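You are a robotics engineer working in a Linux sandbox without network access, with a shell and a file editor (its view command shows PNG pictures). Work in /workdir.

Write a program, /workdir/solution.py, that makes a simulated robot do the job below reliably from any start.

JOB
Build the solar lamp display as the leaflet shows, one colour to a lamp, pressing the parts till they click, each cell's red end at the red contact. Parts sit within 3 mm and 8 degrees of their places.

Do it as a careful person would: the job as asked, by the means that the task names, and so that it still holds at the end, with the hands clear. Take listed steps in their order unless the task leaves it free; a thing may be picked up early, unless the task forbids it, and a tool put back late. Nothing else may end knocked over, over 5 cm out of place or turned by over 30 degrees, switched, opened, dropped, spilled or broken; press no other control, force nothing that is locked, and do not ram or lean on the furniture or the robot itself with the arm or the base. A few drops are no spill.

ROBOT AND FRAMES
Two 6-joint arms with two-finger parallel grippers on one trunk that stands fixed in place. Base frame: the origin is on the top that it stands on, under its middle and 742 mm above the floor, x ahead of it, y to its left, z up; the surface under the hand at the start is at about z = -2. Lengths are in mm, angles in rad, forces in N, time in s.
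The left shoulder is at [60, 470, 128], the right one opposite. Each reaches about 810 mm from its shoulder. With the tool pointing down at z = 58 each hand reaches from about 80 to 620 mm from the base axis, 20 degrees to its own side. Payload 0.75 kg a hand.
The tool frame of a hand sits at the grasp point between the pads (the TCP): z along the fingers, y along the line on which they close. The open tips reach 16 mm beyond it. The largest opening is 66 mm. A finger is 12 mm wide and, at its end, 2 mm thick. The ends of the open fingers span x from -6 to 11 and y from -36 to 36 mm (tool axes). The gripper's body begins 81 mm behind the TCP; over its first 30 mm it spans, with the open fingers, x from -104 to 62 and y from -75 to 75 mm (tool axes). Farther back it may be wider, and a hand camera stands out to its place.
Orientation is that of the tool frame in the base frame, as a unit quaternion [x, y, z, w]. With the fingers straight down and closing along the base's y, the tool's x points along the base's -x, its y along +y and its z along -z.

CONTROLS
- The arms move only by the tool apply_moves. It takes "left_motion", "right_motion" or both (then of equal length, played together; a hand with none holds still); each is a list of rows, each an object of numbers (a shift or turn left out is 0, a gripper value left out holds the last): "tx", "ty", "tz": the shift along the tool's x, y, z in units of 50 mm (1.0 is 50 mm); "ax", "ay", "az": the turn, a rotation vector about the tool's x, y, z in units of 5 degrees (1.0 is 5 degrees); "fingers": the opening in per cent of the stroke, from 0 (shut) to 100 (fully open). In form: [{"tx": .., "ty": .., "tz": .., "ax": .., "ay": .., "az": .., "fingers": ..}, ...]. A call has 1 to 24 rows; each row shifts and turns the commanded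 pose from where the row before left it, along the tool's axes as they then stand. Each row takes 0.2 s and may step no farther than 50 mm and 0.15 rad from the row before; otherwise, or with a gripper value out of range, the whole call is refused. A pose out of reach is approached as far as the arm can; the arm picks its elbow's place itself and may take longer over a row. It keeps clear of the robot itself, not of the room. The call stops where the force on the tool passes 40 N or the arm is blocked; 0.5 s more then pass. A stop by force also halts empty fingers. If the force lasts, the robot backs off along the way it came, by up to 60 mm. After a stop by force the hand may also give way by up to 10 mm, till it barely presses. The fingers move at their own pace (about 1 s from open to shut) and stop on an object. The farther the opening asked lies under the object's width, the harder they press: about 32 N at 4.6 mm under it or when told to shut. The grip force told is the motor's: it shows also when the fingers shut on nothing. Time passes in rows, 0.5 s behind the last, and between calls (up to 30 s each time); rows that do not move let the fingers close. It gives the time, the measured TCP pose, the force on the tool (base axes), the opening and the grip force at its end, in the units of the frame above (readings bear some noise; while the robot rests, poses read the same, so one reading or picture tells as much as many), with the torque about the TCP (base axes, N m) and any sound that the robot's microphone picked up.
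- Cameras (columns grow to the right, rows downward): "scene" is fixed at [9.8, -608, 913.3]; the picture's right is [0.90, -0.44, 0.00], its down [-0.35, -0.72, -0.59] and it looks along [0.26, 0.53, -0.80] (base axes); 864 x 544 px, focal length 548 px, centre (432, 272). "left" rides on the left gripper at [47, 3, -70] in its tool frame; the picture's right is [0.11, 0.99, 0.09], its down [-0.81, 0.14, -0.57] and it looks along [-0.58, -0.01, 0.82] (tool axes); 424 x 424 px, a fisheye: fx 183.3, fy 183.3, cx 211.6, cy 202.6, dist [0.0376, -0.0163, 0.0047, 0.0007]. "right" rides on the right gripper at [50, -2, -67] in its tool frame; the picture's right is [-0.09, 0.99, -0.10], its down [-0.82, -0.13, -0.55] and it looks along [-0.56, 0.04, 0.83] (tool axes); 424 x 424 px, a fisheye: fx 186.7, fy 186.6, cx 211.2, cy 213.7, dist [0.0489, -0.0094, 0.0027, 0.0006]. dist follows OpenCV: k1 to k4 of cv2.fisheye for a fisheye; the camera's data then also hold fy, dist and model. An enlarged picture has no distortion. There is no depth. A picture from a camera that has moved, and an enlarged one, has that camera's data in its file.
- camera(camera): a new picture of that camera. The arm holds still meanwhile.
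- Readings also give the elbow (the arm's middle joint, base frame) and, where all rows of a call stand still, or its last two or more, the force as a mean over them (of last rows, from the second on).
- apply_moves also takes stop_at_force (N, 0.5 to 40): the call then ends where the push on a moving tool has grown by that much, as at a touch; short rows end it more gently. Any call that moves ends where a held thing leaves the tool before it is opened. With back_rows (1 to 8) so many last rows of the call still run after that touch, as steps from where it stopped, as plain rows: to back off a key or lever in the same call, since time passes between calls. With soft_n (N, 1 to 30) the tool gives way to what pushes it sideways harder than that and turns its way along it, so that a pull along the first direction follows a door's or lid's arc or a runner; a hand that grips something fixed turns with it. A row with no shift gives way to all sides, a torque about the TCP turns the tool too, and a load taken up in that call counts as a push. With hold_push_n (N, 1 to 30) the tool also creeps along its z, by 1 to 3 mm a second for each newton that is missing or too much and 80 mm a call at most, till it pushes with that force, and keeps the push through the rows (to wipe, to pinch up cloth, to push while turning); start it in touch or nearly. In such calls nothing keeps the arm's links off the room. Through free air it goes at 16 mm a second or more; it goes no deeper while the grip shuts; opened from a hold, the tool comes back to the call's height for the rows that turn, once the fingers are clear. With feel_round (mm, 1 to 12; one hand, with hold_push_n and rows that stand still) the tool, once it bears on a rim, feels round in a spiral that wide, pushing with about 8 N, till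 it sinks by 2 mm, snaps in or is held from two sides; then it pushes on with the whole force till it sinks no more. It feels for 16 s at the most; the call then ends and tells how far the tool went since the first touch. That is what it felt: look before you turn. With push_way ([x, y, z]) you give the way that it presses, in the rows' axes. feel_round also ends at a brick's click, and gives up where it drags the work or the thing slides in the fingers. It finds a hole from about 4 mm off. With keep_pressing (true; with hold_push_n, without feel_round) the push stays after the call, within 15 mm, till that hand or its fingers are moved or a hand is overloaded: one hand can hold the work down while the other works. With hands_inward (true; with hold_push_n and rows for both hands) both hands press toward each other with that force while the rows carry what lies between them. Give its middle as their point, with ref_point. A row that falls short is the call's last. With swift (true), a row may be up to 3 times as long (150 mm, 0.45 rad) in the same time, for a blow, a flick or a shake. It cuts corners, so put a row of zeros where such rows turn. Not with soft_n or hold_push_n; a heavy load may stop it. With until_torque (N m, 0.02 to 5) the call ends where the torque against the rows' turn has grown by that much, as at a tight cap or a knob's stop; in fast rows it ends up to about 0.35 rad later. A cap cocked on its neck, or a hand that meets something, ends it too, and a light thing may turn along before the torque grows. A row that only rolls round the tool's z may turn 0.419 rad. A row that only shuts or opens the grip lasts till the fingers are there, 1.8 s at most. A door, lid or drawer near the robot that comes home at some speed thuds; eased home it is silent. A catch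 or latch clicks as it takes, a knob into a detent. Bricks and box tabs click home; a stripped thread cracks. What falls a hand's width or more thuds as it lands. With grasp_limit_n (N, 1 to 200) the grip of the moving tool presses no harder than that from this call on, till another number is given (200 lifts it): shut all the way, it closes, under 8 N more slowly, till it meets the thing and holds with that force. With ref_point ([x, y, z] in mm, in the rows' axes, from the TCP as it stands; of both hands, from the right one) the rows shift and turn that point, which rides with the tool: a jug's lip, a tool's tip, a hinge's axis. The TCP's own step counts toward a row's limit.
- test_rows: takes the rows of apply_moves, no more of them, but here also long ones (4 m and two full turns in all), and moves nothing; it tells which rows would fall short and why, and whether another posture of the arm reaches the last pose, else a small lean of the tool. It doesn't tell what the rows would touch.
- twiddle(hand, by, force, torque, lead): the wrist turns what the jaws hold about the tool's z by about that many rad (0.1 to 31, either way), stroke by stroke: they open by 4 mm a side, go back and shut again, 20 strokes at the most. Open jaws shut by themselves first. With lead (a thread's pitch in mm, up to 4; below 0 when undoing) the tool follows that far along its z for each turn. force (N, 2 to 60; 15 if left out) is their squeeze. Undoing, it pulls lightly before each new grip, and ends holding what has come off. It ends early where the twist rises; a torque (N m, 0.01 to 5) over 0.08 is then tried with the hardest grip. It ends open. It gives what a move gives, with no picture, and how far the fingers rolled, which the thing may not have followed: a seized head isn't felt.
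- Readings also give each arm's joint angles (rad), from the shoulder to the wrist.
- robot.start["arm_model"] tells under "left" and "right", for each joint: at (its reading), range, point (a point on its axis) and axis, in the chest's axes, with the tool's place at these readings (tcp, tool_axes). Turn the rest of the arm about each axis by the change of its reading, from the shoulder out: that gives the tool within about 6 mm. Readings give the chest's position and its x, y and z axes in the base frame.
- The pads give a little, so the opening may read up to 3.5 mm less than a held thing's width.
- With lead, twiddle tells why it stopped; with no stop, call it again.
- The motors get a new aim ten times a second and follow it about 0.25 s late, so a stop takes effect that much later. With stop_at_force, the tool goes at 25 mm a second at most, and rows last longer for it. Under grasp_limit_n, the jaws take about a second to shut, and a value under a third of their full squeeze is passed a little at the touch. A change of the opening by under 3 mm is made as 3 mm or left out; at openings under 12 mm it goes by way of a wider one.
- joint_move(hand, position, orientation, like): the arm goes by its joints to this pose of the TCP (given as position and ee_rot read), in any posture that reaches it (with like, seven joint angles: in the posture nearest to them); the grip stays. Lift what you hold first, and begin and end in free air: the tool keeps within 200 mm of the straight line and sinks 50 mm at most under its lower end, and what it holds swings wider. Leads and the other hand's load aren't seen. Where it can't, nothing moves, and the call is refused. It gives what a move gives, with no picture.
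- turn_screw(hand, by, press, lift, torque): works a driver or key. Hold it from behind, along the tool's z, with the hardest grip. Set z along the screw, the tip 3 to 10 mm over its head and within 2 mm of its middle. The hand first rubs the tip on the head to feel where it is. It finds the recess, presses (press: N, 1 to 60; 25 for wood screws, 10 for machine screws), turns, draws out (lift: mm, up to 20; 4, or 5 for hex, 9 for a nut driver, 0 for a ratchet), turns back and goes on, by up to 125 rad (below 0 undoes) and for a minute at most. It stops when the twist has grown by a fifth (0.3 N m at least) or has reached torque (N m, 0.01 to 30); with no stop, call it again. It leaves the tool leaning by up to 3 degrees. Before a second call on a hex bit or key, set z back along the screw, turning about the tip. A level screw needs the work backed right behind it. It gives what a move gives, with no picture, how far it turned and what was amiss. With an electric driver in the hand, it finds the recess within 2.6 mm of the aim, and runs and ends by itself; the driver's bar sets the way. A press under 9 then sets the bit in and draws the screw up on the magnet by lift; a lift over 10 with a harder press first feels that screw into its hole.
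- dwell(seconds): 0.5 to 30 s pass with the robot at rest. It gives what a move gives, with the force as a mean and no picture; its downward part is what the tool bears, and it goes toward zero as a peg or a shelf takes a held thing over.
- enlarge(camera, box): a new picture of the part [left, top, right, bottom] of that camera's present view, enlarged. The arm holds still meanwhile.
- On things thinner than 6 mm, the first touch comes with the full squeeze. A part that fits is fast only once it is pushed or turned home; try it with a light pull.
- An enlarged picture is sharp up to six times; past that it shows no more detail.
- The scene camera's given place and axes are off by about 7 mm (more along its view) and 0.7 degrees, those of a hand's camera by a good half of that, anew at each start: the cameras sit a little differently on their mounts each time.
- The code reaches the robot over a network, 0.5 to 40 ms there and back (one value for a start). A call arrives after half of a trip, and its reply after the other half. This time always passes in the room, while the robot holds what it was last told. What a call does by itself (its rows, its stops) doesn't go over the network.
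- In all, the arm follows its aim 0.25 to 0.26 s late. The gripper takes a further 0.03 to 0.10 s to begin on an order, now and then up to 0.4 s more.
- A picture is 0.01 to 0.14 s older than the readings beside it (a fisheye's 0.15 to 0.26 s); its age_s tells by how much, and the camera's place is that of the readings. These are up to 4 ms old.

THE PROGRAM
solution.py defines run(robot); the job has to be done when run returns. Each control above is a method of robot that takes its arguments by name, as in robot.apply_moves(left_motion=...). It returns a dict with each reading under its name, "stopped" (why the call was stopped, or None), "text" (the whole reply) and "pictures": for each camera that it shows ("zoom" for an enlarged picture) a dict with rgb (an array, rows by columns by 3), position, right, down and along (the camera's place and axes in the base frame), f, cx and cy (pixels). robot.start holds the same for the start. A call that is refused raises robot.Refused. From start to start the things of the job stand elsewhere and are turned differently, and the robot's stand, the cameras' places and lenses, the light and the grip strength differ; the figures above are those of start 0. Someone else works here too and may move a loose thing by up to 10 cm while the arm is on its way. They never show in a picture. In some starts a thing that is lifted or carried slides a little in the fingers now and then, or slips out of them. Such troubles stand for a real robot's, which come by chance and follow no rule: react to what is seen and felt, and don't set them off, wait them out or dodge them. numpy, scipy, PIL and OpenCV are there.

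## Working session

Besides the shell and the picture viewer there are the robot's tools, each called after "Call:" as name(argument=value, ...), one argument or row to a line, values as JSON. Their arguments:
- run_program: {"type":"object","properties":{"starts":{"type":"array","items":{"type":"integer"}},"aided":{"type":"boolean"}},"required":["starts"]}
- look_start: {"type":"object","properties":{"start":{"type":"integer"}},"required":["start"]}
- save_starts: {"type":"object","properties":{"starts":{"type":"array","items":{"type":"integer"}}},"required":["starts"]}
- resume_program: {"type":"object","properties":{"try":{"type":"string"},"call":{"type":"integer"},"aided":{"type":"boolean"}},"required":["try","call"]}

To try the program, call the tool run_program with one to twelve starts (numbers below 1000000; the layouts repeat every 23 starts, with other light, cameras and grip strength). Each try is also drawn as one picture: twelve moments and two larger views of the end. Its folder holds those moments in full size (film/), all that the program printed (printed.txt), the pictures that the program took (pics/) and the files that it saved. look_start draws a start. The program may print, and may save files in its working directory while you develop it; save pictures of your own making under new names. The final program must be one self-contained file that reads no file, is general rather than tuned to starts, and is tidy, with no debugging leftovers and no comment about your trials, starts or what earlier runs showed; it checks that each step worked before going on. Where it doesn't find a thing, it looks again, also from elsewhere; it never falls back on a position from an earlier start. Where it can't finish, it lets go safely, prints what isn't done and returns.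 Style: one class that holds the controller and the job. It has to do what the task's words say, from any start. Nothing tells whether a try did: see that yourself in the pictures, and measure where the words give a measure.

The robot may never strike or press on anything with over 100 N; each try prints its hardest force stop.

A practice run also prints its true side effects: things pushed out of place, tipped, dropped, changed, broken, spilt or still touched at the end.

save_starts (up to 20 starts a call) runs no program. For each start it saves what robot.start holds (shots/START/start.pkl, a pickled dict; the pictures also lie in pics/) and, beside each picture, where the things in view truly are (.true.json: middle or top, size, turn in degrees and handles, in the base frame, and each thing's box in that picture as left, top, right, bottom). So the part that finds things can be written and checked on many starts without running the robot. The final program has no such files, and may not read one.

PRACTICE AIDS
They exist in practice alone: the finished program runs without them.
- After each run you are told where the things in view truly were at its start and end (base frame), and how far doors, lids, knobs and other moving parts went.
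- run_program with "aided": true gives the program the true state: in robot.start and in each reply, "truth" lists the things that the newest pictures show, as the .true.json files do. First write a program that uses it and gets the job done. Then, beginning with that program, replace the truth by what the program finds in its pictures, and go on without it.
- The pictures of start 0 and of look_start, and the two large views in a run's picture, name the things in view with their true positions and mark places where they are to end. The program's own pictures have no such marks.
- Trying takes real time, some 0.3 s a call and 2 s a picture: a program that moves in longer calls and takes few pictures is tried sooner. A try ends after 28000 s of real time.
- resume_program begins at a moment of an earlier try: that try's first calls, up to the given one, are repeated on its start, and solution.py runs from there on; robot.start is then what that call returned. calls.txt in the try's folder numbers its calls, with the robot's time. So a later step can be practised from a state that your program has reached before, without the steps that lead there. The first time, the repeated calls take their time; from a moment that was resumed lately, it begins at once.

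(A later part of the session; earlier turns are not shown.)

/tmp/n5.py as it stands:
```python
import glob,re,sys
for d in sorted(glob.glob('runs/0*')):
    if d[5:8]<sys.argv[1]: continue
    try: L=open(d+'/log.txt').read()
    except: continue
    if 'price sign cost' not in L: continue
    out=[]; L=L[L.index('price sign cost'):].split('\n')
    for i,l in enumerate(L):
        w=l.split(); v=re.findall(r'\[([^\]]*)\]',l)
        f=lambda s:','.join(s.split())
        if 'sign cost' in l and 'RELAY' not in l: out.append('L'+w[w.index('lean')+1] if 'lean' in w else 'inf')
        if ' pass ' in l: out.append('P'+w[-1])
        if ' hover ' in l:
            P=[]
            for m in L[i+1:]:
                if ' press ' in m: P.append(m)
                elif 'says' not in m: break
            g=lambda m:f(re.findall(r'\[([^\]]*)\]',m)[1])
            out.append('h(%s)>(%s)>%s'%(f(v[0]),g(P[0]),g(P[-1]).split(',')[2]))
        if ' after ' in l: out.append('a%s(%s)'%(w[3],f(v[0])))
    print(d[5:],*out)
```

Call:
run_program(
  starts=[46,52,99],
  aided=true,
)

```text
start 46: the program ran to its end; ended at 26 s after 7 calls; force stops 0; side effects: none; picture: runs/041_start46/film.png
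truly, at the start (base frame, mm): lamp display stand middle [273.0, 41.0, 28.0], turned -91.0 degrees; price sign middle [303.0, 313.0, 53.0], turned -2.0 degrees; black lamp spike middle [391.0, 90.0, 9.0], turned -46.0 degrees; black lamp tube middle [328.0, 384.0, 59.0], turned -12.0 degrees; black lamp lens middle [531.0, -300.0, 28.0], turned 98.0 degrees; black lamp head middle [493.0, -377.0, 13.0], turned -159.0 degrees; rechargeable cell middle [204.0, 454.0, 14.0], turned 94.0 degrees; black lamp lid middle [285.0, -464.0, 10.0], turned 173.0 degrees; white lamp spike middle [411.0, 493.0, 10.0], turned -56.0 degrees; white lamp tube middle [452.0, 270.0, 10.0], turned 50.0 degrees; white lamp lens middle [381.0, 3.0, 28.0], turned -98.0 degrees; white lamp head middle [28.0, -330.0, 13.0], turned 35.0 degrees; rechargeable cell middle [233.0, 326.0, 14.0], turned -36.0 degrees; white lamp lid middle [381.0, -222.0, 10.0], turned -132.0 degrees; orange lamp spike middle [196.0, 355.0, 16.0], turned -83.0 degrees; orange lamp tube middle [369.0, 200.0, 10.0], turned -84.0 degrees
truly, at the end (base frame, mm): lamp display stand middle [273.0, 41.0, 28.0], turned -91.0 degrees; price sign middle [303.0, 313.0, 53.0], turned -2.0 degrees; black lamp spike middle [391.0, 90.0, 9.0], turned -46.0 degrees; black lamp tube middle [328.0, 384.0, 59.0], turned -12.0 degrees; black lamp lens middle [531.0, -300.0, 28.0], turned 98.0 degrees; black lamp head middle [493.0, -377.0, 13.0], turned -159.0 degrees; rechargeable cell middle [204.0, 454.0, 14.0], turned 94.0 degrees; black lamp lid middle [285.0, -464.0, 10.0], turned 173.0 degrees; white lamp spike middle [411.0, 493.0, 10.0], turned -56.0 degrees; white lamp tube middle [452.0, 270.0, 10.0], turned 50.0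 degrees; white lamp lens middle [381.0, 3.0, 28.0], turned -98.0 degrees; white lamp head middle [28.0, -330.0, 13.0], turned 35.0 degrees; rechargeable cell middle [233.0, 326.0, 14.0], turned -36.0 degrees; white lamp lid middle [381.0, -222.0, 10.0], turned -132.0 degrees; orange lamp spike middle [196.0, 355.0, 16.0], turned -83.0 degrees; orange lamp tube middle [369.0, 200.0, 10.0], turned -84.0 degrees

start 52: the program ran to its end; ended at 28 s after 8 calls; force stops 0; side effects: none; picture: runs/041_start52/film.png
truly, at the start (base frame, mm): lamp display stand middle [378.0, -86.0, 26.0], turned 61.0 degrees; price sign middle [388.0, 160.0, 50.0], turned 1.0 degrees; black lamp spike middle [320.0, 149.0, 14.0], turned -37.0 degrees; black lamp tube middle [406.0, 203.0, 56.0], turned 75.0 degrees; black lamp lens middle [582.0, -538.0, 26.0], turned -124.0 degrees; black lamp head middle [124.0, -324.0, 11.0], turned 38.0 degrees; rechargeable cell middle [216.0, 475.0, 4.0], turned -177.0 degrees; black lamp lid middle [412.0, -547.0, 8.0], turned 111.0 degrees; white lamp spike middle [191.0, -14.0, 6.0], turned 57.0 degrees; white lamp tube middle [84.0, 247.0, 8.0], turned -131.0 degrees; white lamp lens middle [461.0, -284.0, 26.0], turned 106.0 degrees; white lamp head middle [244.0, -337.0, 11.0], turned -62.0 degrees; rechargeable cell middle [306.0, 264.0, 12.0], turned 9.0 degrees; white lamp lid middle [327.0, -400.0, 8.0], turned -89.0 degrees; orange lamp spike middle [488.0, 308.0, 7.0], turned -176.0 degrees; orange lamp tube middle [149.0, 102.0, 8.0], turned 101.0 degrees
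truly, at the end (base frame, mm): lamp display stand middle [378.0, -86.0, 26.0], turned 61.0 degrees; price sign middle [388.0, 160.0, 50.0], turned 1.0 degrees; black lamp spike middle [320.0, 149.0, 14.0], turned -37.0 degrees; black lamp tube middle [406.0, 203.0, 56.0], turned 75.0 degrees; black lamp lens middle [582.0, -538.0, 26.0], turned -124.0 degrees; black lamp head middle [124.0, -324.0, 11.0], turned 38.0 degrees; rechargeable cell middle [216.0, 475.0, 4.0], turned -177.0 degrees; black lamp lid middle [412.0, -547.0, 8.0], turned 111.0 degrees; white lamp spike middle [191.0, -14.0, 6.0], turned 57.0 degrees; white lamp tube middle [84.0, 247.0, 8.0], turned -131.0 degrees; white lamp lens middle [461.0, -284.0, 26.0], turned 106.0 degrees; white lamp head middle [244.0, -337.0, 11.0], turned -62.0 degrees; rechargeable cell middle [306.0, 264.0, 12.0], turned 9.0 degrees; white lamp lid middle [327.0, -400.0, 8.0], turned -89.0 degrees; orange lamp spike middle [488.0, 308.0, 7.0], turned -176.0 degrees; orange lamp tube middle [149.0, 102.0, 8.0], turned 101.0 degrees

start 99: the program ran to its end; ended at 29 s after 8 calls; force stops 0; side effects: none; picture: runs/041_start99/film.png
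truly, at the start (base frame, mm): lamp display stand middle [310.0, -24.0, 24.0], turned 1.0 degrees; price sign middle [319.0, 179.0, 48.0], turned 1.0 degrees; black lamp spike middle [305.0, 96.0, 5.0], turned -177.0 degrees; black lamp tube middle [364.0, 209.0, 53.0], turned 24.0 degrees; black lamp lens middle [479.0, -329.0, 24.0], turned 123.0 degrees; black lamp head middle [333.0, -542.0, 10.0], turned -149.0 degrees; rechargeable cell middle [236.0, 331.0, 10.0], turned -113.0 degrees; black lamp lid middle [187.0, -201.0, 7.0], turned 11.0 degrees; white lamp spike middle [408.0, 155.0, 5.0], turned 3.0 degrees; white lamp tube middle [110.0, 258.0, 6.0], turned 84.0 degrees; white lamp lens middle [382.0, -307.0, 24.0], turned 57.0 degrees; white lamp head middle [602.0, -321.0, 10.0], turned -157.0 degrees; rechargeable cell middle [168.0, 250.0, 2.0], turned -68.0 degrees; white lamp lid middle [370.0, -227.0, 7.0], turned 116.0 degrees; orange lamp spike middle [444.0, 294.0, 5.0], turned 155.0 degrees; orange lamp tube middle [489.0, 141.0, 6.0], turned 93.0 degrees
truly, at the end (base frame, mm): lamp display stand middle [310.0, -24.0, 24.0], turned 1.0 degrees; price sign middle [319.0, 179.0, 48.0], turned 1.0 degrees; black lamp spike middle [305.0, 96.0, 5.0], turned -177.0 degrees; black lamp tube middle [364.0, 209.0, 53.0], turned 24.0 degrees; black lamp lens middle [479.0, -329.0, 24.0], turned 123.0 degrees; black lamp head middle [333.0, -542.0, 10.0], turned -149.0 degrees; rechargeable cell middle [236.0, 331.0, 10.0], turned -113.0 degrees; black lamp lid middle [187.0, -201.0, 7.0], turned 11.0 degrees; white lamp spike middle [408.0, 155.0, 5.0], turned 3.0 degrees; white lamp tube middle [110.0, 258.0, 6.0], turned 84.0 degrees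; white lamp lens middle [382.0, -307.0, 24.0], turned 57.0 degrees; white lamp head middle [602.0, -321.0, 10.0], turned -157.0 degrees; rechargeable cell middle [168.0, 250.0, 2.0], turned -68.0 degrees; white lamp lid middle [370.0, -227.0, 7.0], turned 116.0 degrees; orange lamp spike middle [444.0, 294.0, 5.0], turned 155.0 degrees; orange lamp tube middle [489.0, 141.0, 6.0], turned 93.0 degrees
```

```bash
cd /workdir && cat runs/041_start*/log.txt | cut -c1-200; python /tmp/n5.py 038
```

```text
   0.0 #0 start [ 98.  84.   0.  23.   0. 210.  97.] [349.1, -35.9, 229.3]
   4.0 #1 other parked [ 98.  84.   0.  21.   0. 210.  97.] [348.2, -36.4, 232.6]
   7.9 #2   UNLOCK right [ 98.3  84.   21.3   0.5 210.3  97.4] [ 98.3  48.2  89.4   0.2 210.1  97.2] [ 98.3  43.7  89.    0.4 210.3  97.4]
   7.9 #2 unlock [ 98.  48.   0.  89.   0. 210.  97.] [293.0, -120.3, 236.0]
  11.0 #3 locked? [ 98.  94.   0.   4.   0. 194.  97.] [376.5, 5.0, 230.2]
  15.2 #4    says: stopped in row 16 (right hand): the arm was blocked; the commanded pose is now the measured one
  15.2 #4 STOPPED right stopped in row 16 (right hand): the arm was blocked; the commanded pose is now the measured one
  15.2 #4   UNLOCK right [ 98.3  93.9   3.7   0.2 193.9  97.4] [ 98.3  93.9   4.2   0.  220.6  97.2] [ 98.3  78.   36.2  -0.  204.3  97.3]
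  19.0 #5   UNLOCK right [ 98.3  93.9   4.2   0.  220.6  97.2] [ 98.3  46.3  91.8  -0.2 219.2  97.2] [ 98.3  44.2  89.1  -0.1 220.6  97.2]
  19.0 #5 unlock [ 98.  46.   0.  92.  -0. 219.  97.] [281.7, -138.6, 245.5]
  26.1 #7 parked [-75. -30.   0. 165.  -1. 175.   0.] [255.7, -653.1, 300.7]
  26.1 #7 real 13 cpu 0
   0.0 #0 start [ 98.  82.   0.  26.   0. 209.  97.] [350.1, 38.2, 229.9]
   3.0 #1 other parked [ 98.  83.   0.  25.   0. 209.  97.] [349.4, 38.5, 230.2]
   6.7 #2   UNLOCK left [-97.9  82.6  25.1  -0.3 209.1 -97. ] [ 97.9  48.7  88.5   0.  209.1  96.9] [-97.9  44.4  89.   -0.2 209.1 -97. ]
   6.7 #2 unlock [ 98.  49.   0.  88.   0. 209.  97.] [296.5, 118.0, 235.1]
   9.8 #3 locked? [ 98.  94.   0.   4.  -0. 195.  97.] [377.6, -1.7, 226.3]
  13.5 #4   UNLOCK left [-97.9  94.2   4.2   0.2 195.1 -97. ] [ 97.9  93.7   2.1   0.  221.1  97.2] [-97.9  44.4  89.    0.3 195.  -97. ]
  17.3 #5    says: left hand out of reach, approached as far as the arm can: row 14 (row 14: joint 5 at its end (1 is at the shoulder); short by 10.0 mm and 0.035 rad) | stopped in row 15 (left hand):
  17.3 #5 STOPPED left stopped in row 15 (left hand): the arm was blocked; the commanded pose is now the measured one
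  17.3 #5   UNLOCK left [-97.9  93.7   2.1  -0.  221.1 -97.2] [ 97.9  93.9   3.1   0.2 220.4  97.2] [-98.   77.8  35.6  -0.  204.  -97.2]
  21.0 #6   UNLOCK left [-97.9  93.9   3.1  -0.2 220.4 -97.2] [ 97.9  46.1  90.6   0.2 219.4  96.9] [-97.9  43.6  89.1  -0.1 220.4 -97.2]
  21.0 #6 unlock [ 98.  46.   0.  91.   0. 219.  97.] [282.6, 138.6, 248.7]
  28.1 #8 parked [-76. -30.   0. 165.   0. 175.  -1.] [255.5, 654.8, 299.5]
  28.1 #8 real 15 cpu 0
   0.0 #0 start [ 98.  82.   0.  27.   0. 207.  97.] [349.9, 35.3, 226.5]
   3.6 #1 other parked [ 98.  81.   0.  30.   0. 206.  97.] [349.5, 35.8, 225.8]
   7.3 #2   UNLOCK left [-98.3  81.   29.8  -0.2 205.8 -97.4] [ 98.3  49.7  88.7   0.2 205.8  97.4] [-98.3  45.4  89.   -0.1 205.8 -97.4]
   7.3 #2 unlock [ 98.  50.   0.  89.   0. 206.  97.] [298.9, 111.0, 228.2]
  10.4 #3 locked? [ 98.  94.   0.   3.   0. 193.  97.] [378.0, -5.9, 232.6]
  14.2 #4   UNLOCK left [-98.3  93.9   3.1  -0.  193.2 -97.2] [ 98.3  93.7   3.5   0.3 221.3  97.4] [-98.3  43.5  89.    0.1 193.  -97.2]
  18.0 #5    says: left hand out of reach, approached as far as the arm can: row 14 (row 14: joint 5 at its end (1 is at the shoulder); short by 9.0 mm and 0.035 rad) | stopped in row 15 (left hand): 
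  18.0 #5 STOPPED left stopped in row 15 (left hand): the arm was blocked; the commanded pose is now the measured one
  18.0 #5   UNLOCK left [-98.3  93.7   3.5  -0.3 221.3 -97.4] [ 98.3  93.7   3.5   0.3 221.3  97.4] [-98.2  78.1  34.9  -0.3 205.4 -97.3]
  21.7 #6    says: left hand out of reach, approached as far as the arm can: row 16 (row 16: joint 5 at its end (1 is at the shoulder); short by 9.0 mm and 0.035 rad)
  21.7 #6 STOPPED left None
  21.7 #6   UNLOCK left [-98.3  93.7   3.5  -0.3 221.3 -97.4] [ 98.3  49.2  86.4   0.5 219.2  97.6] [-98.4  47.1  85.5  -0.2 219.5 -97.6]
  21.7 #6 unlock [ 98.  49.   0.  86.   0. 219.  98.] [285.6, 130.0, 244.9]
  28.9 #8 parked [-76. -29.   0. 164.   0. 176.  -1.] [256.2, 656.5, 298.3]
  28.9 #8 real 15 cpu 0
038_start50 P-35 h(0.3,-2.,8.4)>(1.4,-1.3,-0.9)>1.8 a0.89(0.9,0.,0.1)
038_start52 L-45 L-55 h(-0.,-0.4,8.3)>(-0.3,-0.4,-0.3)>1.9 a0.86(1.1,1.6,1.4)
038_start56 P-35 h(-0.1,0.1,8.6)>(2.,3.5,10.6)>10.5 h(0.3,1.1,6.8)>(1.5,3.4,10.5)>10.5 h(0.8,1.,8.4)>(1.7,2.2,10.8)>10.8 h(-0.1,-0.3,7.9)>(0.8,2.2,10.8)>10.8 h(-0.4,0.4,7.6)>(1.2,1.9,11.)>10.8 h(-0.2,0.,7.3)>(2.9,1.9,10.5)>10.7 h(-0.,-0.1,7.6)>(3.3,2.,10.7)>10.5 L-55 h(0.7,0.9,6.9)>(0.1,0.7,2.8)>0.7 a0.76(0.3,0.2,0.7)
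038_start92 P-35 h(0.4,-0.2,8.)>(1.6,2.8,9.9)>9.7 h(0.3,-0.2,8.3)>(-0.4,-0.9,-1.1)>2.1 a0.74(-0.3,-0.3,-0.1)
038_start99 L-55 h(-0.3,-0.4,7.4)>(-0.1,0.2,0.8)>-0.1 a0.83(0.4,2.4,-0.2)
```

```bash
cd /workdir && cat src/70_handling.py
```

```text
    # ------------------------------------------------------------ choosing a grip

    def grips(self, part, hold):
        """The tool's poses in the part's frame for a hold, a row of 24 spins for each lean, and their costs."""
        poses = np.array([shift(hold.point * self.scale) @ hold.across @ turn((180 + lean) * DEG * Y)
                          @ shift(hold.reach * Z - TIP) for lean in hold.leans])
        odd = (np.abs(hold.leans) if part.kind == 'cell' else np.array(hold.leans)) - hold.lean
        costs = np.minimum((odd / 25) ** 2, 4 + np.abs(odd) / 25)[:, None] + np.zeros(24)
        if part.kind == 'sign':
            costs[:, np.arange(24) % 12 > 0] = np.inf
        return SPIN_STEPS @ poses[:, None], costs

    def rate_grips(self, arm, part, pose, grips, opening, rise):
        """What it costs to come down from this height to each grip, with the part at the pose."""
        sunk = max(self.table - carry(pose, corners_of(part.shape))[:, 2].min(), 0)
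        tools = (shift(sunk * Z) @ pose @ grips).reshape(-1, 4, 4)
        roll = np.abs(tools[:, 2, 1])
        mates = [other for other in self.parts if other.built and length((other.pose - pose)[:2, 3]) < 25]
        costs = np.where((roll < (0.3 if mates else 0.6)) & (tools[:, 2, 2] < 0.6), (4 * roll) ** 2, np.inf)
        beside_other_hand = self.other(arm).station is not None
        for height, gap in [(1, opening), (rise, opening)] + [(1, max(opening - 16, 0))] * beside_other_hand:
            left = np.isfinite(costs)
            if left.any():
                costs[left] += self.rate(arm, shift(height * Z) @ tools[left], hand_balls(gap), [part] + mates)[1]
        return costs.reshape(grips.shape[:-2])

    def plan(self, part, start, spot, known, arms=None, holds=None):
        """The best arm and grip to take the part from a pose to a spot on the table or, with none, to its seat."""
        goal, rise = (self.stand.pose @ part.seat, part.depth + 25) if spot is None else (spot, LIFT)
        holds = [hold for hold in holds or part.holds if hold.final or spot is not None]
        best = Record(cost=np.inf, taker=None)
        for hold, margin, arm in itertools.product(holds, (16, 8), arms or self.arms):
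            width = hold.width * self.scale
            extra = hold.cost + 1.5 * (margin < 16) + 3 * max(width + 5 - WIDEST, 0)
            if extra >= best.cost or margin < 16 and width > 40:
                continue
            (grips, costs), opening = self.grips(part, hold), min(width + margin, WIDEST)
            hover = max(LIFT, top_of(part.shape, start) - carry(start, hold.point * self.scale)[2] + 20)

            def rated(pose, height):
                key = (id(hold), margin, arm.name, pose.tobytes())
                if key not in known:
                    known[key] = self.rate_grips(arm, part, pose, grips, opening, height)
                return known[key]

            costs = extra + costs + rated(start, hover)
            if costs.min() < best.cost:
                costs += np.min([np.roll(rated(goal, rise), spin, 1) for spin in range(0, 24, 24 // part.folds)], 0)
            if costs.min() < best.cost:
                best = Record(cost=costs.min(), arm=arm, grip=grips.reshape(-1, 4, 4)[costs.argmin()],
                              width=width, opening=opening, hover=hover, run_up=hold.run_up, spot=spot, taker=None)
        return best

    def free_spots(self, part, tilts):
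        """Poses in which the part could be put down at these tilts, on the clearest patches of the table."""
        places = np.array(list(itertools.product(range(120, 561, 20), range(-440, 441, 20), [self.table])))
        room = np.min([distance_to(hull, places + 10 * Z) for hull in self.obstacles(None, [part])[1:]], 0)
        room -= length(corners_of(part.shape) - middle_of(part.shape)).max()
        worth = np.where(room >= min(15, room.max()), np.minimum(room, 70) - 0.15 * length(places - (250, 0, 0)), -np.inf)
        spots = []
        for _ in range(5):
            if np.isfinite(worth.max()):
                place = places[worth.argmax()]
                worth[length(places - place) < 150] = -np.inf
                spots += [resting(part, tilt, angle * DEG, place) for tilt in tilts
                          for angle in range(0, 360, 30 if tilt % 180 or part.folds < 24 else 360)]
        return spots

    def offer(self, part, pose, known, giver):
        """The plan by which one hand takes the part so as to pass it on to the other."""
        taker = self.other(giver)
        first = self.plan(part, pose, pose, known, [giver], OFFERS if part.kind == 'sign' else None)
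        second = self.plan(part, self.stand.pose @ part.seat, None, known, [taker])
        first.cost, first.taker = DETOUR + first.cost / 4 + min(second.cost, 4 * DETOUR), taker
        return first

    def choose(self, part, pose):
        """The plan for a part at this pose: straight to its seat, or first to the other hand or to a better spot."""
        known = {}
        best = self.plan(part, pose, None, known)
        if part.kind == 'sign' or overturned(part, pose):
            best = cheapest(best, *(self.offer(part, pose, known, giver) for giver in self.arms))
        for spot in self.free_spots(part, part.rests) if best.cost > DETOUR else ():
            first = self.plan(part, pose, spot, known)
            first.cost += DETOUR
            if first.cost < best.cost:
                first.cost += min(self.plan(part, spot, None, known).cost, 50)
                best = cheapest(best, first)
        return best

    # ------------------------------------------------------------ taking and carrying a part

    def close_up(self, arm, part, pose, margin):
        points = carry(pose, corners_of(part.shape))
        return self.picture(arm, points + margin * unit(points - points.mean(0)))

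    def lose(self, part, pose, trouble):
        part.pose, part.last = None, carry(pose, middle_of(part.shape))
        raise RuntimeError('the %s %s' % (part.name, trouble))

    def lift(self, arm, height):
        """Raises the hand straight up, as far towards this height as the arm reaches."""
        poses = np.array([shift(share * height * Z) @ self.tool(arm) for share in (1, 0.8, 0.6, 0.4)])
        return self.slide(arm, poses[np.argmax(np.isfinite(strain(postures_for(arm.shoulder, poses))))], 8)

    def leave(self, arm):
        """Draws the open fingers back and raises them."""
        self.slide(arm, self.tool(arm) @ shift(-12 * Z), 6)
        self.lift(arm, LIFT - 10)

    def check_hold(self, arm):
        """Makes sure that the fingers still have their load between them."""
        part, width = arm.load, arm.plan.width
        if not max(width - 5, 1) < self.gap(arm) < width + 3:
            pose, arm.load = self.tool(arm) @ inverse(arm.grip), None
            self.grip(arm, arm.plan.opening)
            self.leave(arm)
            self.lose(part, pose, 'is not in the fingers')

    def identify(self, part, view, spread):
        """Fits the part near its pose, a tube also end for end. Gives None if the view shows something else."""
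        found = self.match(part, [view], part.pose, spread)
        if part.kind == 'tube':
            flip = turn_about(part.shape.solids[0].corners.mean(0), np.pi * X)
            flipped = self.match(part, [view], found.pose @ flip, spread)
            LOG('  flipped', round(flipped.merit, 2), round(found.merit, 2))  #D
            found = flipped if flipped.merit > found.merit + 0.08 else found
        if overturned(part, found.pose):
            found = self.match(part, [view], respun(part, view, found, span=90).pose, spread)
        KEEP('pick', view=view, part=part.name, pose=found.pose)  #D
        LOG('  see', round(found.score, 2), round(found.merit, 2), found.pivot, (found.pose - part.pose)[:3, 3], turn_of(found.pose @ inverse(part.pose)) / DEG)  #D
        for other in self.parts:
            if other.kind == part.kind != 'cell' and other is not part and not other.built:
                fellow = self.match(other, [view], found.pose, spread, 200, [part])
                if fellow.merit > found.merit - 0.1: LOG('  WRONG?', other.name, round(fellow.merit, 2), round(found.merit, 2))  #D
                if fellow.merit > max(found.merit + 0.15, 0.45):
                    other.pose = fellow.pose
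                    return None
        return found if found.score > (0.33 if found.merit > 0.19 else 0.7) else None

    def pick(self, part, plan):
        """Looks at the part twice on the way down to it, takes it and lifts it."""
        arm, views, expected, back = plan.arm, [], part.pose @ plan.grip, shift(-plan.run_up * Z)
        self.grip(arm, plan.opening)
        self.travel(arm, postures_for(arm.shoulder, shift(plan.hover * Z) @ expected @ back))
        for spread in (leeway(2 * DEG, 3), leeway(1 * DEG, 1.5)):
            views.insert(0, self.close_up(arm, part, part.pose, 15))
            found = self.identify(part, views[0], spread)
            if found is None:
                self.lift(arm, LIFT * (len(views) - 1))
                self.lose(part, part.pose, 'is not where it was')
            part.pose = self.match(part, views, found.pose, leeway(1 * DEG, 1.5), 50).pose
            if overturned(part, part.pose):
                spin = heading(inverse(part.pose) @ expected[:, 1]) - heading(plan.grip[:, 1])
                plan.grip = turn(spin * Z) @ plan.grip
            goal = part.pose @ plan.grip
            if length((goal - expected) @ (0, 0, -50, 1)) > 14:
                self.lift(arm, LIFT * (len(views) - 1))
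                raise RuntimeError('the %s lies a little differently' % part.name)
            if len(views) == 1:
                clear = 0 if plan.run_up else min(top_of(part.shape, part.pose) - carry(goal, TIP)[2] + 6, LIFT)
                self.settle(arm, shift(clear * Z) @ goal @ back, TIP, 0.5 + (plan.opening - plan.width) / 20)
        self.slide(arm, goal, 6)
        LOG('  down', carry(self.tool(arm), TIP) - carry(goal, TIP))  #D
        if 1.8 < length(carry(self.tool(arm), TIP) - carry(goal, TIP)) < 5:
            self.rebase(arm, postures_for(arm.shoulder, goal), 0.7)
            self.slide(arm, shift(3 * Z) @ goal)
            self.slide(arm, goal)
        if length(carry(self.tool(arm), TIP) - carry(goal, TIP)) > 4:
            self.leave(arm)
            raise RuntimeError('the fingers did not get round the %s' % part.name)
        giver = self.other(arm)
        before = self.tool(giver)
        self.grip(arm, 0)
        dragged = self.tool(giver) @ inverse(before) if giver.load else np.eye(4)
        if giver.load: LOG('  dragged', carry(dragged, goal[:3, 3]) - goal[:3, 3], turn_of(dragged) / DEG)  #D
        grip = inverse(dragged @ part.pose) @ self.tool(arm)
        arm.grip = grip @ shift((inverse(grip) @ plan.grip)[1, 3] * Y)
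        arm.load, arm.plan, part.pose, part.snapped = part, plan, None, False
        LOG('  gap', self.gap(arm), round(plan.width, 1), self.reading[arm.name + '_grasp_force'], carry(self.tool(arm), TIP) - carry(goal, TIP))  #D
        self.check_hold(arm)
        if giver.load:
            self.grip(giver, giver.plan.opening)
            giver.load = None
            self.slide(giver, self.tool(giver) @ shift(-50 * Z))
        if not self.lift(arm, max(LIFT, part.depth + 15)):
            raise RuntimeError('the %s did not come up' % part.name)
        self.check_hold(arm)

    def bring(self, arm, goal, rise, aside=False):
        """Carries the load to this height over the goal. Gives the spin with which it is to arrive.

        With aside, a load that would hide the goal from the camera stops short of it.
        """
        part = arm.load
        spins = SPIN_STEPS[::24 // part.folds]
        costs = self.rate_grips(arm, part, goal, spins @ arm.grip, arm.plan.opening, rise)
        costs += 0.1 * length(postures_for(arm.shoulder, goal @ spins @ arm.grip) - self.posture(arm))
        if not np.isfinite(costs.min()):
            raise RuntimeError('the %s cannot get there in this grip' % part.name)
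        tool = shift(rise * Z) @ goal @ spins[costs.argmin()] @ arm.grip
        steep = unit((tool @ arm.mount)[:3, 3] - carry(tool, TIP))[2]
        step = aside * np.clip(110 * (steep - 0.62), 0, 45) * unit(-tool[:3, 0] * (1, 1, 0))
        postures, rates = self.rate(arm, np.array([shift(share * step) @ tool for share in (1, 0.5, 0)]),
                                    self.balls(arm, 10))
        self.travel(arm, postures[np.argmin(np.minimum(rates, (9, 9, 3)) + (0, 1, 2))])
        return spins[costs.argmin()]

    def view_load(self, arm):
        """Measures how the part lies in the hand."""
        self.rest()
        self.check_hold(arm)
        part, tool = arm.load, self.tool(arm)
        held = tool @ inverse(arm.grip)
        view = self.close_up(arm, part, held, 10)
        fits = [fit(part.shape, [view], held, leeway(np.array([1.5, 3 * wide, 1.5]) * DEG,
                                                     (2 * wide, 0.6, 2 * wide), tool), (), 600 * wide)
                for wide in (1, 3)]
        found = respun(part, view, fits[int(fits[1].score > fits[0].score + 0.06)])
        KEEP('held', view=view, part=part.name, pose=found.pose)  #D
        LOG('  held', round(found.score, 2), (found.pivot - carry(held, middle_of(part.shape))) @ tool[:3, :3], turn_of(found.pose @ inverse(held)) @ tool[:3, :3] / DEG)  #D
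        if found.score < 0.3:
            raise RuntimeError('the %s is not seen well in the hand' % part.name)
        arm.grip = inverse(found.pose) @ tool
        if length(turn_of(found.pose @ inverse(held))) > 6 * DEG:
            raise RuntimeError('the %s has slid in the fingers' % part.name)

    def release(self, arm):
        """Takes the push off the arm and opens the fingers."""
        posture = self.posture(arm)
        self.drive(arm, [posture - arm.offsets + lead(posture, 0)])
        self.grip(arm, arm.plan.opening)
        arm.load.pose, arm.load = self.tool(arm) @ inverse(arm.grip), None

    def put_down(self, arm, spot=None):
        """Sets the load on the table, at the given spot or at the one that suits its grip best."""
        if spot is None:
            spins = SPIN_STEPS[::24 // arm.load.folds] @ arm.grip
            for tilts, drop in ((arm.load.rests, 0), (arm.load.tilts, 0), (arm.load.tilts, 8), (arm.load.tilts, 25)):
                spots = shift(drop * Z) @ self.free_spots(arm.load, tilts)
                costs = [self.rate_grips(arm, arm.load, each, spins, arm.plan.opening, 30).min() for each in spots]
                spot = spots[np.argmin(costs)]
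                if np.isfinite(min(costs)):
                    break
        spot = spot @ self.bring(arm, spot, 30)
        with contextlib.suppress(RuntimeError):
            self.view_load(arm)
        if arm.load:
            self.settle(arm, shift(10 * Z) @ spot @ arm.grip, TIP, 3)
            self.slide(arm, shift(-3 * Z) @ spot @ arm.grip, 3)
            self.release(arm)
            self.leave(arm)

    def pass_on(self, giver):
        """Holds the load out, low over the table if there is room, and lets the other hand take it.

        The sign is held upright; a head or a lid on edge, so that the other hand gets at its top.
        """
        part, taker, best = giver.load, giver.plan.taker, Record(cost=np.inf)
        tilts, spins = (0,), (0,)
        if part.kind in DISCS:
            tilts, spins = (60, 90), np.array([-35, 0, 35, 145, 180, 215]) * DEG - heading(giver.grip[:, 1])
        poses = np.array([shift(height * Z) @ spot @ turn(spin * Z) for height, spot, spin
                          in itertools.product((15, 140, 290), self.free_spots(part, tilts), spins)])
        stations, costs = self.rate(giver, poses @ giver.grip, self.balls(giver, 14))
        costs += poses[:, 2, 3] / 100 + self.rate(giver, poses @ giver.grip @ shift(-50 * Z), hand_balls(40))[1]

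        def takeover(pose):
            direct = self.plan(part, pose, None, {}, [taker])
            return direct if direct.cost < 3 * DETOUR else cheapest(direct, self.offer(part, pose, {}, taker))

        try:
            for index in np.argsort(costs)[:300]:
                if costs[index] < best.cost:
                    giver.station = stations[index]
                    plan = takeover(poses[index])
                    cost = costs[index] + plan.cost + 2 * DETOUR * bool(plan.taker)
                    best = cheapest(best, Record(cost=cost, station=giver.station))
            if not np.isfinite(best.cost):
                raise RuntimeError('there is no room to hand the %s over' % part.name)
            self.travel(giver, best.station)
            self.view_load(giver)
            giver.station, part.pose = self.posture(giver), self.tool(giver) @ inverse(giver.grip)
            plan = takeover(part.pose)
            LOG('  pass', round(best.cost, 1), round(plan.cost, 1), part.pose[:3, 3], round(heading(part.pose[:, 0]) / DEG), plan.cost < np.inf and round(np.arctan2(plan.grip[2, 0], -plan.grip[2, 2]) / DEG))  #D
            if not np.isfinite(plan.cost):
                raise RuntimeError('the %s hand cannot take the %s over' % (taker.name, part.name))
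            self.pick(part, plan)
            taker.station = self.posture(taker)
            self.park(giver)
        finally:
            giver.station = taker.station = part.pose = None

    # ------------------------------------------------------------ seating a part

    def display(self, colours=COLOURS):
        """The shape of the stand with what is built of these lamps."""
        return union(self.stand.shape, *(moved(part.shape, part.seat) for part in self.parts
                                         if part.built and part.colour in colours))

    def follow_stand(self, arm):
        """Finds the stand again from high above, in case it has been moved."""
        earlier = []
        for _ in range(3):
            self.face(carry(self.stand.pose, STAND_TOP * Z), 430, 25 * DEG, [arm], earlier)
            view, pose = self.picture(arm), self.stand.pose
            for spread in (leeway(np.array([0.3, 0.3, 10]) * DEG, (45, 45, 2)), leeway(0.5 * DEG, 4)):
                found = fit(self.display(), [view], pose, spread, guesses=12000)
                pose = found.pose
            LOG('  follow stand', round(found.score, 2), (pose - self.stand.pose)[:3, 3])  #D
            if found.score > 0.4:
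                self.stand.pose = level(pose, self.table)
                for part in self.parts:
                    part.pose = self.stand.pose @ part.seat if part.built else part.pose
                return

    def view_seat(self, arm):
        """Gives the seat of the load as this hand sees it: first by the whole stand, then by the seat itself."""
        part = arm.load
        screens = moved_solids(part.shape, self.tool(arm) @ inverse(arm.grip))
        mouth = carry(part.seat, middle_of(part.shape)) * (1, 1, 0) + (part.seat[2, 3] + part.depth) * Z
        view = self.picture(arm)
        whole = fit(self.display(), [view], self.stand.pose, leeway(0.7 * DEG, 2.5), screens, 1500)
        KEEP('whole', view=view, part=part.name, pose=whole.pose)  #D
        view = self.picture(arm, carry(whole.pose, mouth + 38 * np.vstack([spokes(8), 0.3 * Z, -Z])))
        lamp = self.display([part.colour])
        near = length(lamp.points - mouth) < 50
        lamp.points, lamp.vectors, lamp.crease = lamp.points[near], lamp.vectors[near], lamp.crease[near]
        close = fit(lamp, [view], whole.pose, leeway(0.2 * DEG, 1.2), screens)
        KEEP('local', view=view, part=part.name, pose=close.pose, shape=lamp, held=self.tool(arm) @ inverse(arm.grip))  #D
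        LOG('  seat', round(whole.score, 2), round(close.score, 2), close.count, carry(whole.pose, mouth) - carry(self.stand.pose, mouth), turn_of(whole.pose @ inverse(self.stand.pose)) / DEG, carry(close.pose, mouth) - carry(whole.pose, mouth))  #D
        if whole.score < 0.35 or close.score < 0.25:
            self.follow_stand(arm)
            raise RuntimeError('the seat of the %s was not seen' % part.name)
        return close.pose @ part.seat

    def press(self, arm, goal, most, slack):
        """Takes the tool down to the goal, pressing harder and harder where it sticks, up to a force.

        It ends at a click, or with the tool no more than the slack above the goal. Tells whether it ended so.
        """
        for force in range(0, most + 1, 6):
            bend = bending(link_frames(arm.shoulder, self.posture(arm)), carry(self.tool(arm), TIP), -force * Z)
            free = self.slide(arm, goal, 4, bend=bend)
            height = (carry(self.tool(arm), TIP) - carry(goal, TIP))[2]
            LOG('  press', force, self.snap, self.reading[arm.name + '_force'], carry(self.tool(arm), TIP) - carry(goal, TIP))  #D
            if self.snap or height < slack:
                return True
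            if not free or self.reading[arm.name + '_force'][2] > 30:
                break
        return False

    def push_home(self, arm, part, seat):
        """Presses a part that sits loose in its seat with the fingertips: across a cell, inside the rim of a lens."""
        LOG('  push home')  #D
        crown = np.r_[carry(seat, middle_of(part.shape))[:2], seat[2, 3] + part.crown * self.scale]
        clear = top_of(part.shape, seat) + 8
        self.lift(arm, max(clear + 8 - carry(self.tool(arm), TIP)[2], 0))
        self.grip(arm, 32 * self.scale * (part.kind == 'lens'))
        tools = self.tool(arm) @ SPIN_STEPS[[0, 6, -6] if part.kind == 'cell' else [0]]
        corners = [TIP - 5 * np.clip(5 * tool[2, 0], -1, 1) * X for tool in tools]
        touches = np.array([shift(crown - carry(tool, corner)) @ tool for tool, corner in zip(tools, corners)])
        mates = [other for other in self.parts if other.colour == part.colour]
        postures, costs = self.rate(arm, touches, hand_balls(self.gap(arm)), mates)
        costs[length(postures - self.posture(arm)) > 2.2] = np.inf
        best = np.argmin(costs + 4 * (np.arange(len(costs)) == 0))
        LOG('  push', costs)  #D
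        self.settle(arm, shift((clear - crown[2]) * Z) @ touches[best], corners[best], 1.2)
        self.press(arm, touches[best], 36, -7)

    def insert(self, arm):
        """Lines the load up over its seat, lowers it, presses it till it clicks and lets go."""
        part = arm.load
        spin = self.bring(arm, self.stand.pose @ part.seat, part.depth + 22, True)
        tolerance = 0.6 if part.kind == 'sign' else 1.1
        nose = middle_of(part.shape) * (part.kind == 'cell')

        def tool_at(height):
            return shift(height * Z) @ seat @ spin @ arm.grip

        def offset():
            return carry(self.tool(arm) @ inverse(arm.grip), nose) - carry(seat, nose)

        for _ in range(2):
            self.view_load(arm)
            seat = self.view_seat(arm)
            aside = length(offset()[:2])
            if aside > tolerance or offset()[2] > part.depth + 12:
                self.settle(arm, tool_at(part.depth + 8), carry(inverse(arm.grip), nose), tolerance)
            if aside > 12 and part.kind != 'cell':
                break
        LOG('  hover', offset() - part.depth * Z)  #D
        self.snap = False
        entered = part.kind == 'head' or self.press(arm, tool_at(part.depth - 7), 6, 3.5)
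        if entered and not self.snap:
            self.press(arm, tool_at(0), 12 if part.kind in ('cell', 'sign') else 48, -2.5)
        proud = offset()[2]
        if not self.snap and proud > {'cell': 6, 'sign': 12}.get(part.kind, 3):
            self.lift(arm, part.depth + 15 - proud)
            raise RuntimeError('the %s did not go into its seat' % part.name)
        if not self.snap and part.kind == 'cell':
            self.lift(arm, 1.5)
        self.release(arm)
        if not self.snap and part.kind != 'sign':
            self.push_home(arm, part, seat)
        part.snapped = self.snap or part.kind == 'sign'
        self.leave(arm)
        self.grip(arm, arm.plan.opening)
        if part.kind == 'sign' and proud > 2.5:
            self.lose(part, seat, 'may not be all the way down')
        self.inspect(arm, part, seat)

    def inspect(self, arm, part, seat):
        """Looks whether the part is at its seat. It is built if it has clicked and is seen to be home."""
        view = self.close_up(arm, part, seat, 15)
        fits = [self.match(part, [view], shift(rise * Z) @ seat, leeway(2 * DEG, (1.5, 1.5, 1.5 + rise)))
                for rise in (0, part.depth / 3)]
        found = respun(part, view, fits[int(fits[1].score > fits[0].score + 0.1)], self.scenery([part]))
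        miss = found.pivot - carry(seat, middle_of(part.shape))
        KEEP('after', view=view, part=part.name, pose=found.pose)  #D
        LOG('  after', round(found.score, 2), miss, turn_of(found.pose @ inverse(seat)) / DEG)  #D
        if found.score < 0.35:
            self.lose(part, seat, 'is not seen at its seat')
        part.built = (part.snapped and length(miss) < (3.5 if part.kind == 'sign' else 8)
                      and length(turn_of(found.pose @ inverse(seat))) < 8 * DEG)
        part.pose = self.stand.pose @ part.seat if part.built else found.pose

    # ------------------------------------------------------------ the job

    def relocate(self, part):
        """Looks for a part that is missing: at its seat if it was last there, near its last place, then all over."""
        seat, earlier = self.stand.pose @ part.seat, []
        middle, across = carry(seat, middle_of(part.shape)), self.stand.pose[:3, 1]
        while part.pose is None and part.last is not None and length(part.last - middle) < 90 and len(earlier) < 2:
            arm = self.face(middle, 200, 45 * DEG, self.arms, earlier, across * np.sign(across[0]))
            with contextlib.suppress(RuntimeError):
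                self.inspect(arm, part, seat)
        if part.last is not None and self.rack and length(part.last - self.rack.pose[:3, 3]) < 150:
            self.find_rack()
        self.find([part], part.last)
        if part.pose is None:
            raise LookupError('the %s was not found' % part.name)

    def fetch(self, part):
        """Takes the part up; of the cells, the one that is easiest to take."""
        alike = [other for other in self.parts if other is part
                 or other.kind == part.kind == 'cell' and not other.built and other.pose is not None]
        plan, other = min(((self.choose(part, other.pose), other) for other in alike), key=lambda each: each[0].cost)
        part.pose, other.pose = other.pose, part.pose
        LOG(part.name, 'cost', round(plan.cost, 1), *((plan.arm.name, 'lean', round(np.arctan2(plan.grip[2, 0], -plan.grip[2, 2]) / DEG), 'open', round(plan.opening), 'RELAY %s' % plan.spot[:3, 3] if plan.spot is not None else '') if plan.cost < np.inf else ()))  #D
        if not np.isfinite(plan.cost):
            self.lose(part, part.pose, 'cannot be taken as it seems to lie')
        self.pick(part, plan)

    def build(self, part):
        """Works on the part till it is home. After each mishap it goes on from what it then finds."""
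        mishaps = 0
        for arm in self.arms:
            arm.failures = []
        for _ in range(40):
            arm = next((arm for arm in self.arms if arm.load), None)
            try:
                if arm and mishaps:
                    self.ask('dwell', seconds=1.5)
                    self.check_hold(arm)
                if arm and arm.plan.taker and mishaps < 7:
                    self.pass_on(arm)
                elif arm and mishaps >= 7:
                    self.put_down(arm)
                    part.pose, part.last = None, self.tool(arm)[:3, 3]
                elif arm and arm.plan.spot is not None:
                    self.put_down(arm, None if mishaps else arm.plan.spot)
                elif arm:
                    self.insert(arm)
                elif part.pose is None:
                    self.relocate(part)
                else:
                    mishaps = 0
                    self.fetch(part)
            except RuntimeError as trouble:
                self.note(trouble)
                mishaps += 1
            if part.built:
                TRUE(self, part); STATE(self, part.name)  #D
                return
        raise LookupError('the %s could not be seated' % part.name)

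    def withdraw(self):
        """Puts down what the hands still hold and takes them clear of the display."""
        for arm in self.arms:
            for _ in range(3):
                with contextlib.suppress(RuntimeError, self.robot.Refused):
                    if arm.load:
                        self.put_down(arm)
                    self.park(arm)

    def persist(self, step):
        """Gives a step three tries."""
        for _ in range(2):
            try:
                return step()
            except RuntimeError as trouble:
                self.note(trouble)
        return step()

    def survey(self):
        if self.surveyed: return  #D
        for step in (self.calibrate, self.read_leaflet, self.find_rack):
            self.persist(step)
        self.list_parts()
        self.find(self.parts)
        self.surveyed = True
        STATE(self, 'surveyed')  #D

    def work(self):
        try:
            self.survey()
            for part in self.parts:
                if part.built: continue  #D
                self.build(part)
        except (RuntimeError, LookupError, self.robot.Refused) as trouble:
            print('Stopping: %s.' % trouble)
            LOG('STOPPING', traceback.format_exc())  #D
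        self.withdraw()
        missing = [part.name for part in self.parts if not part.built] if self.parts else ['the whole display']
        print('Not done: %s.' % ', '.join(missing) if missing else 'The display is built.')
```

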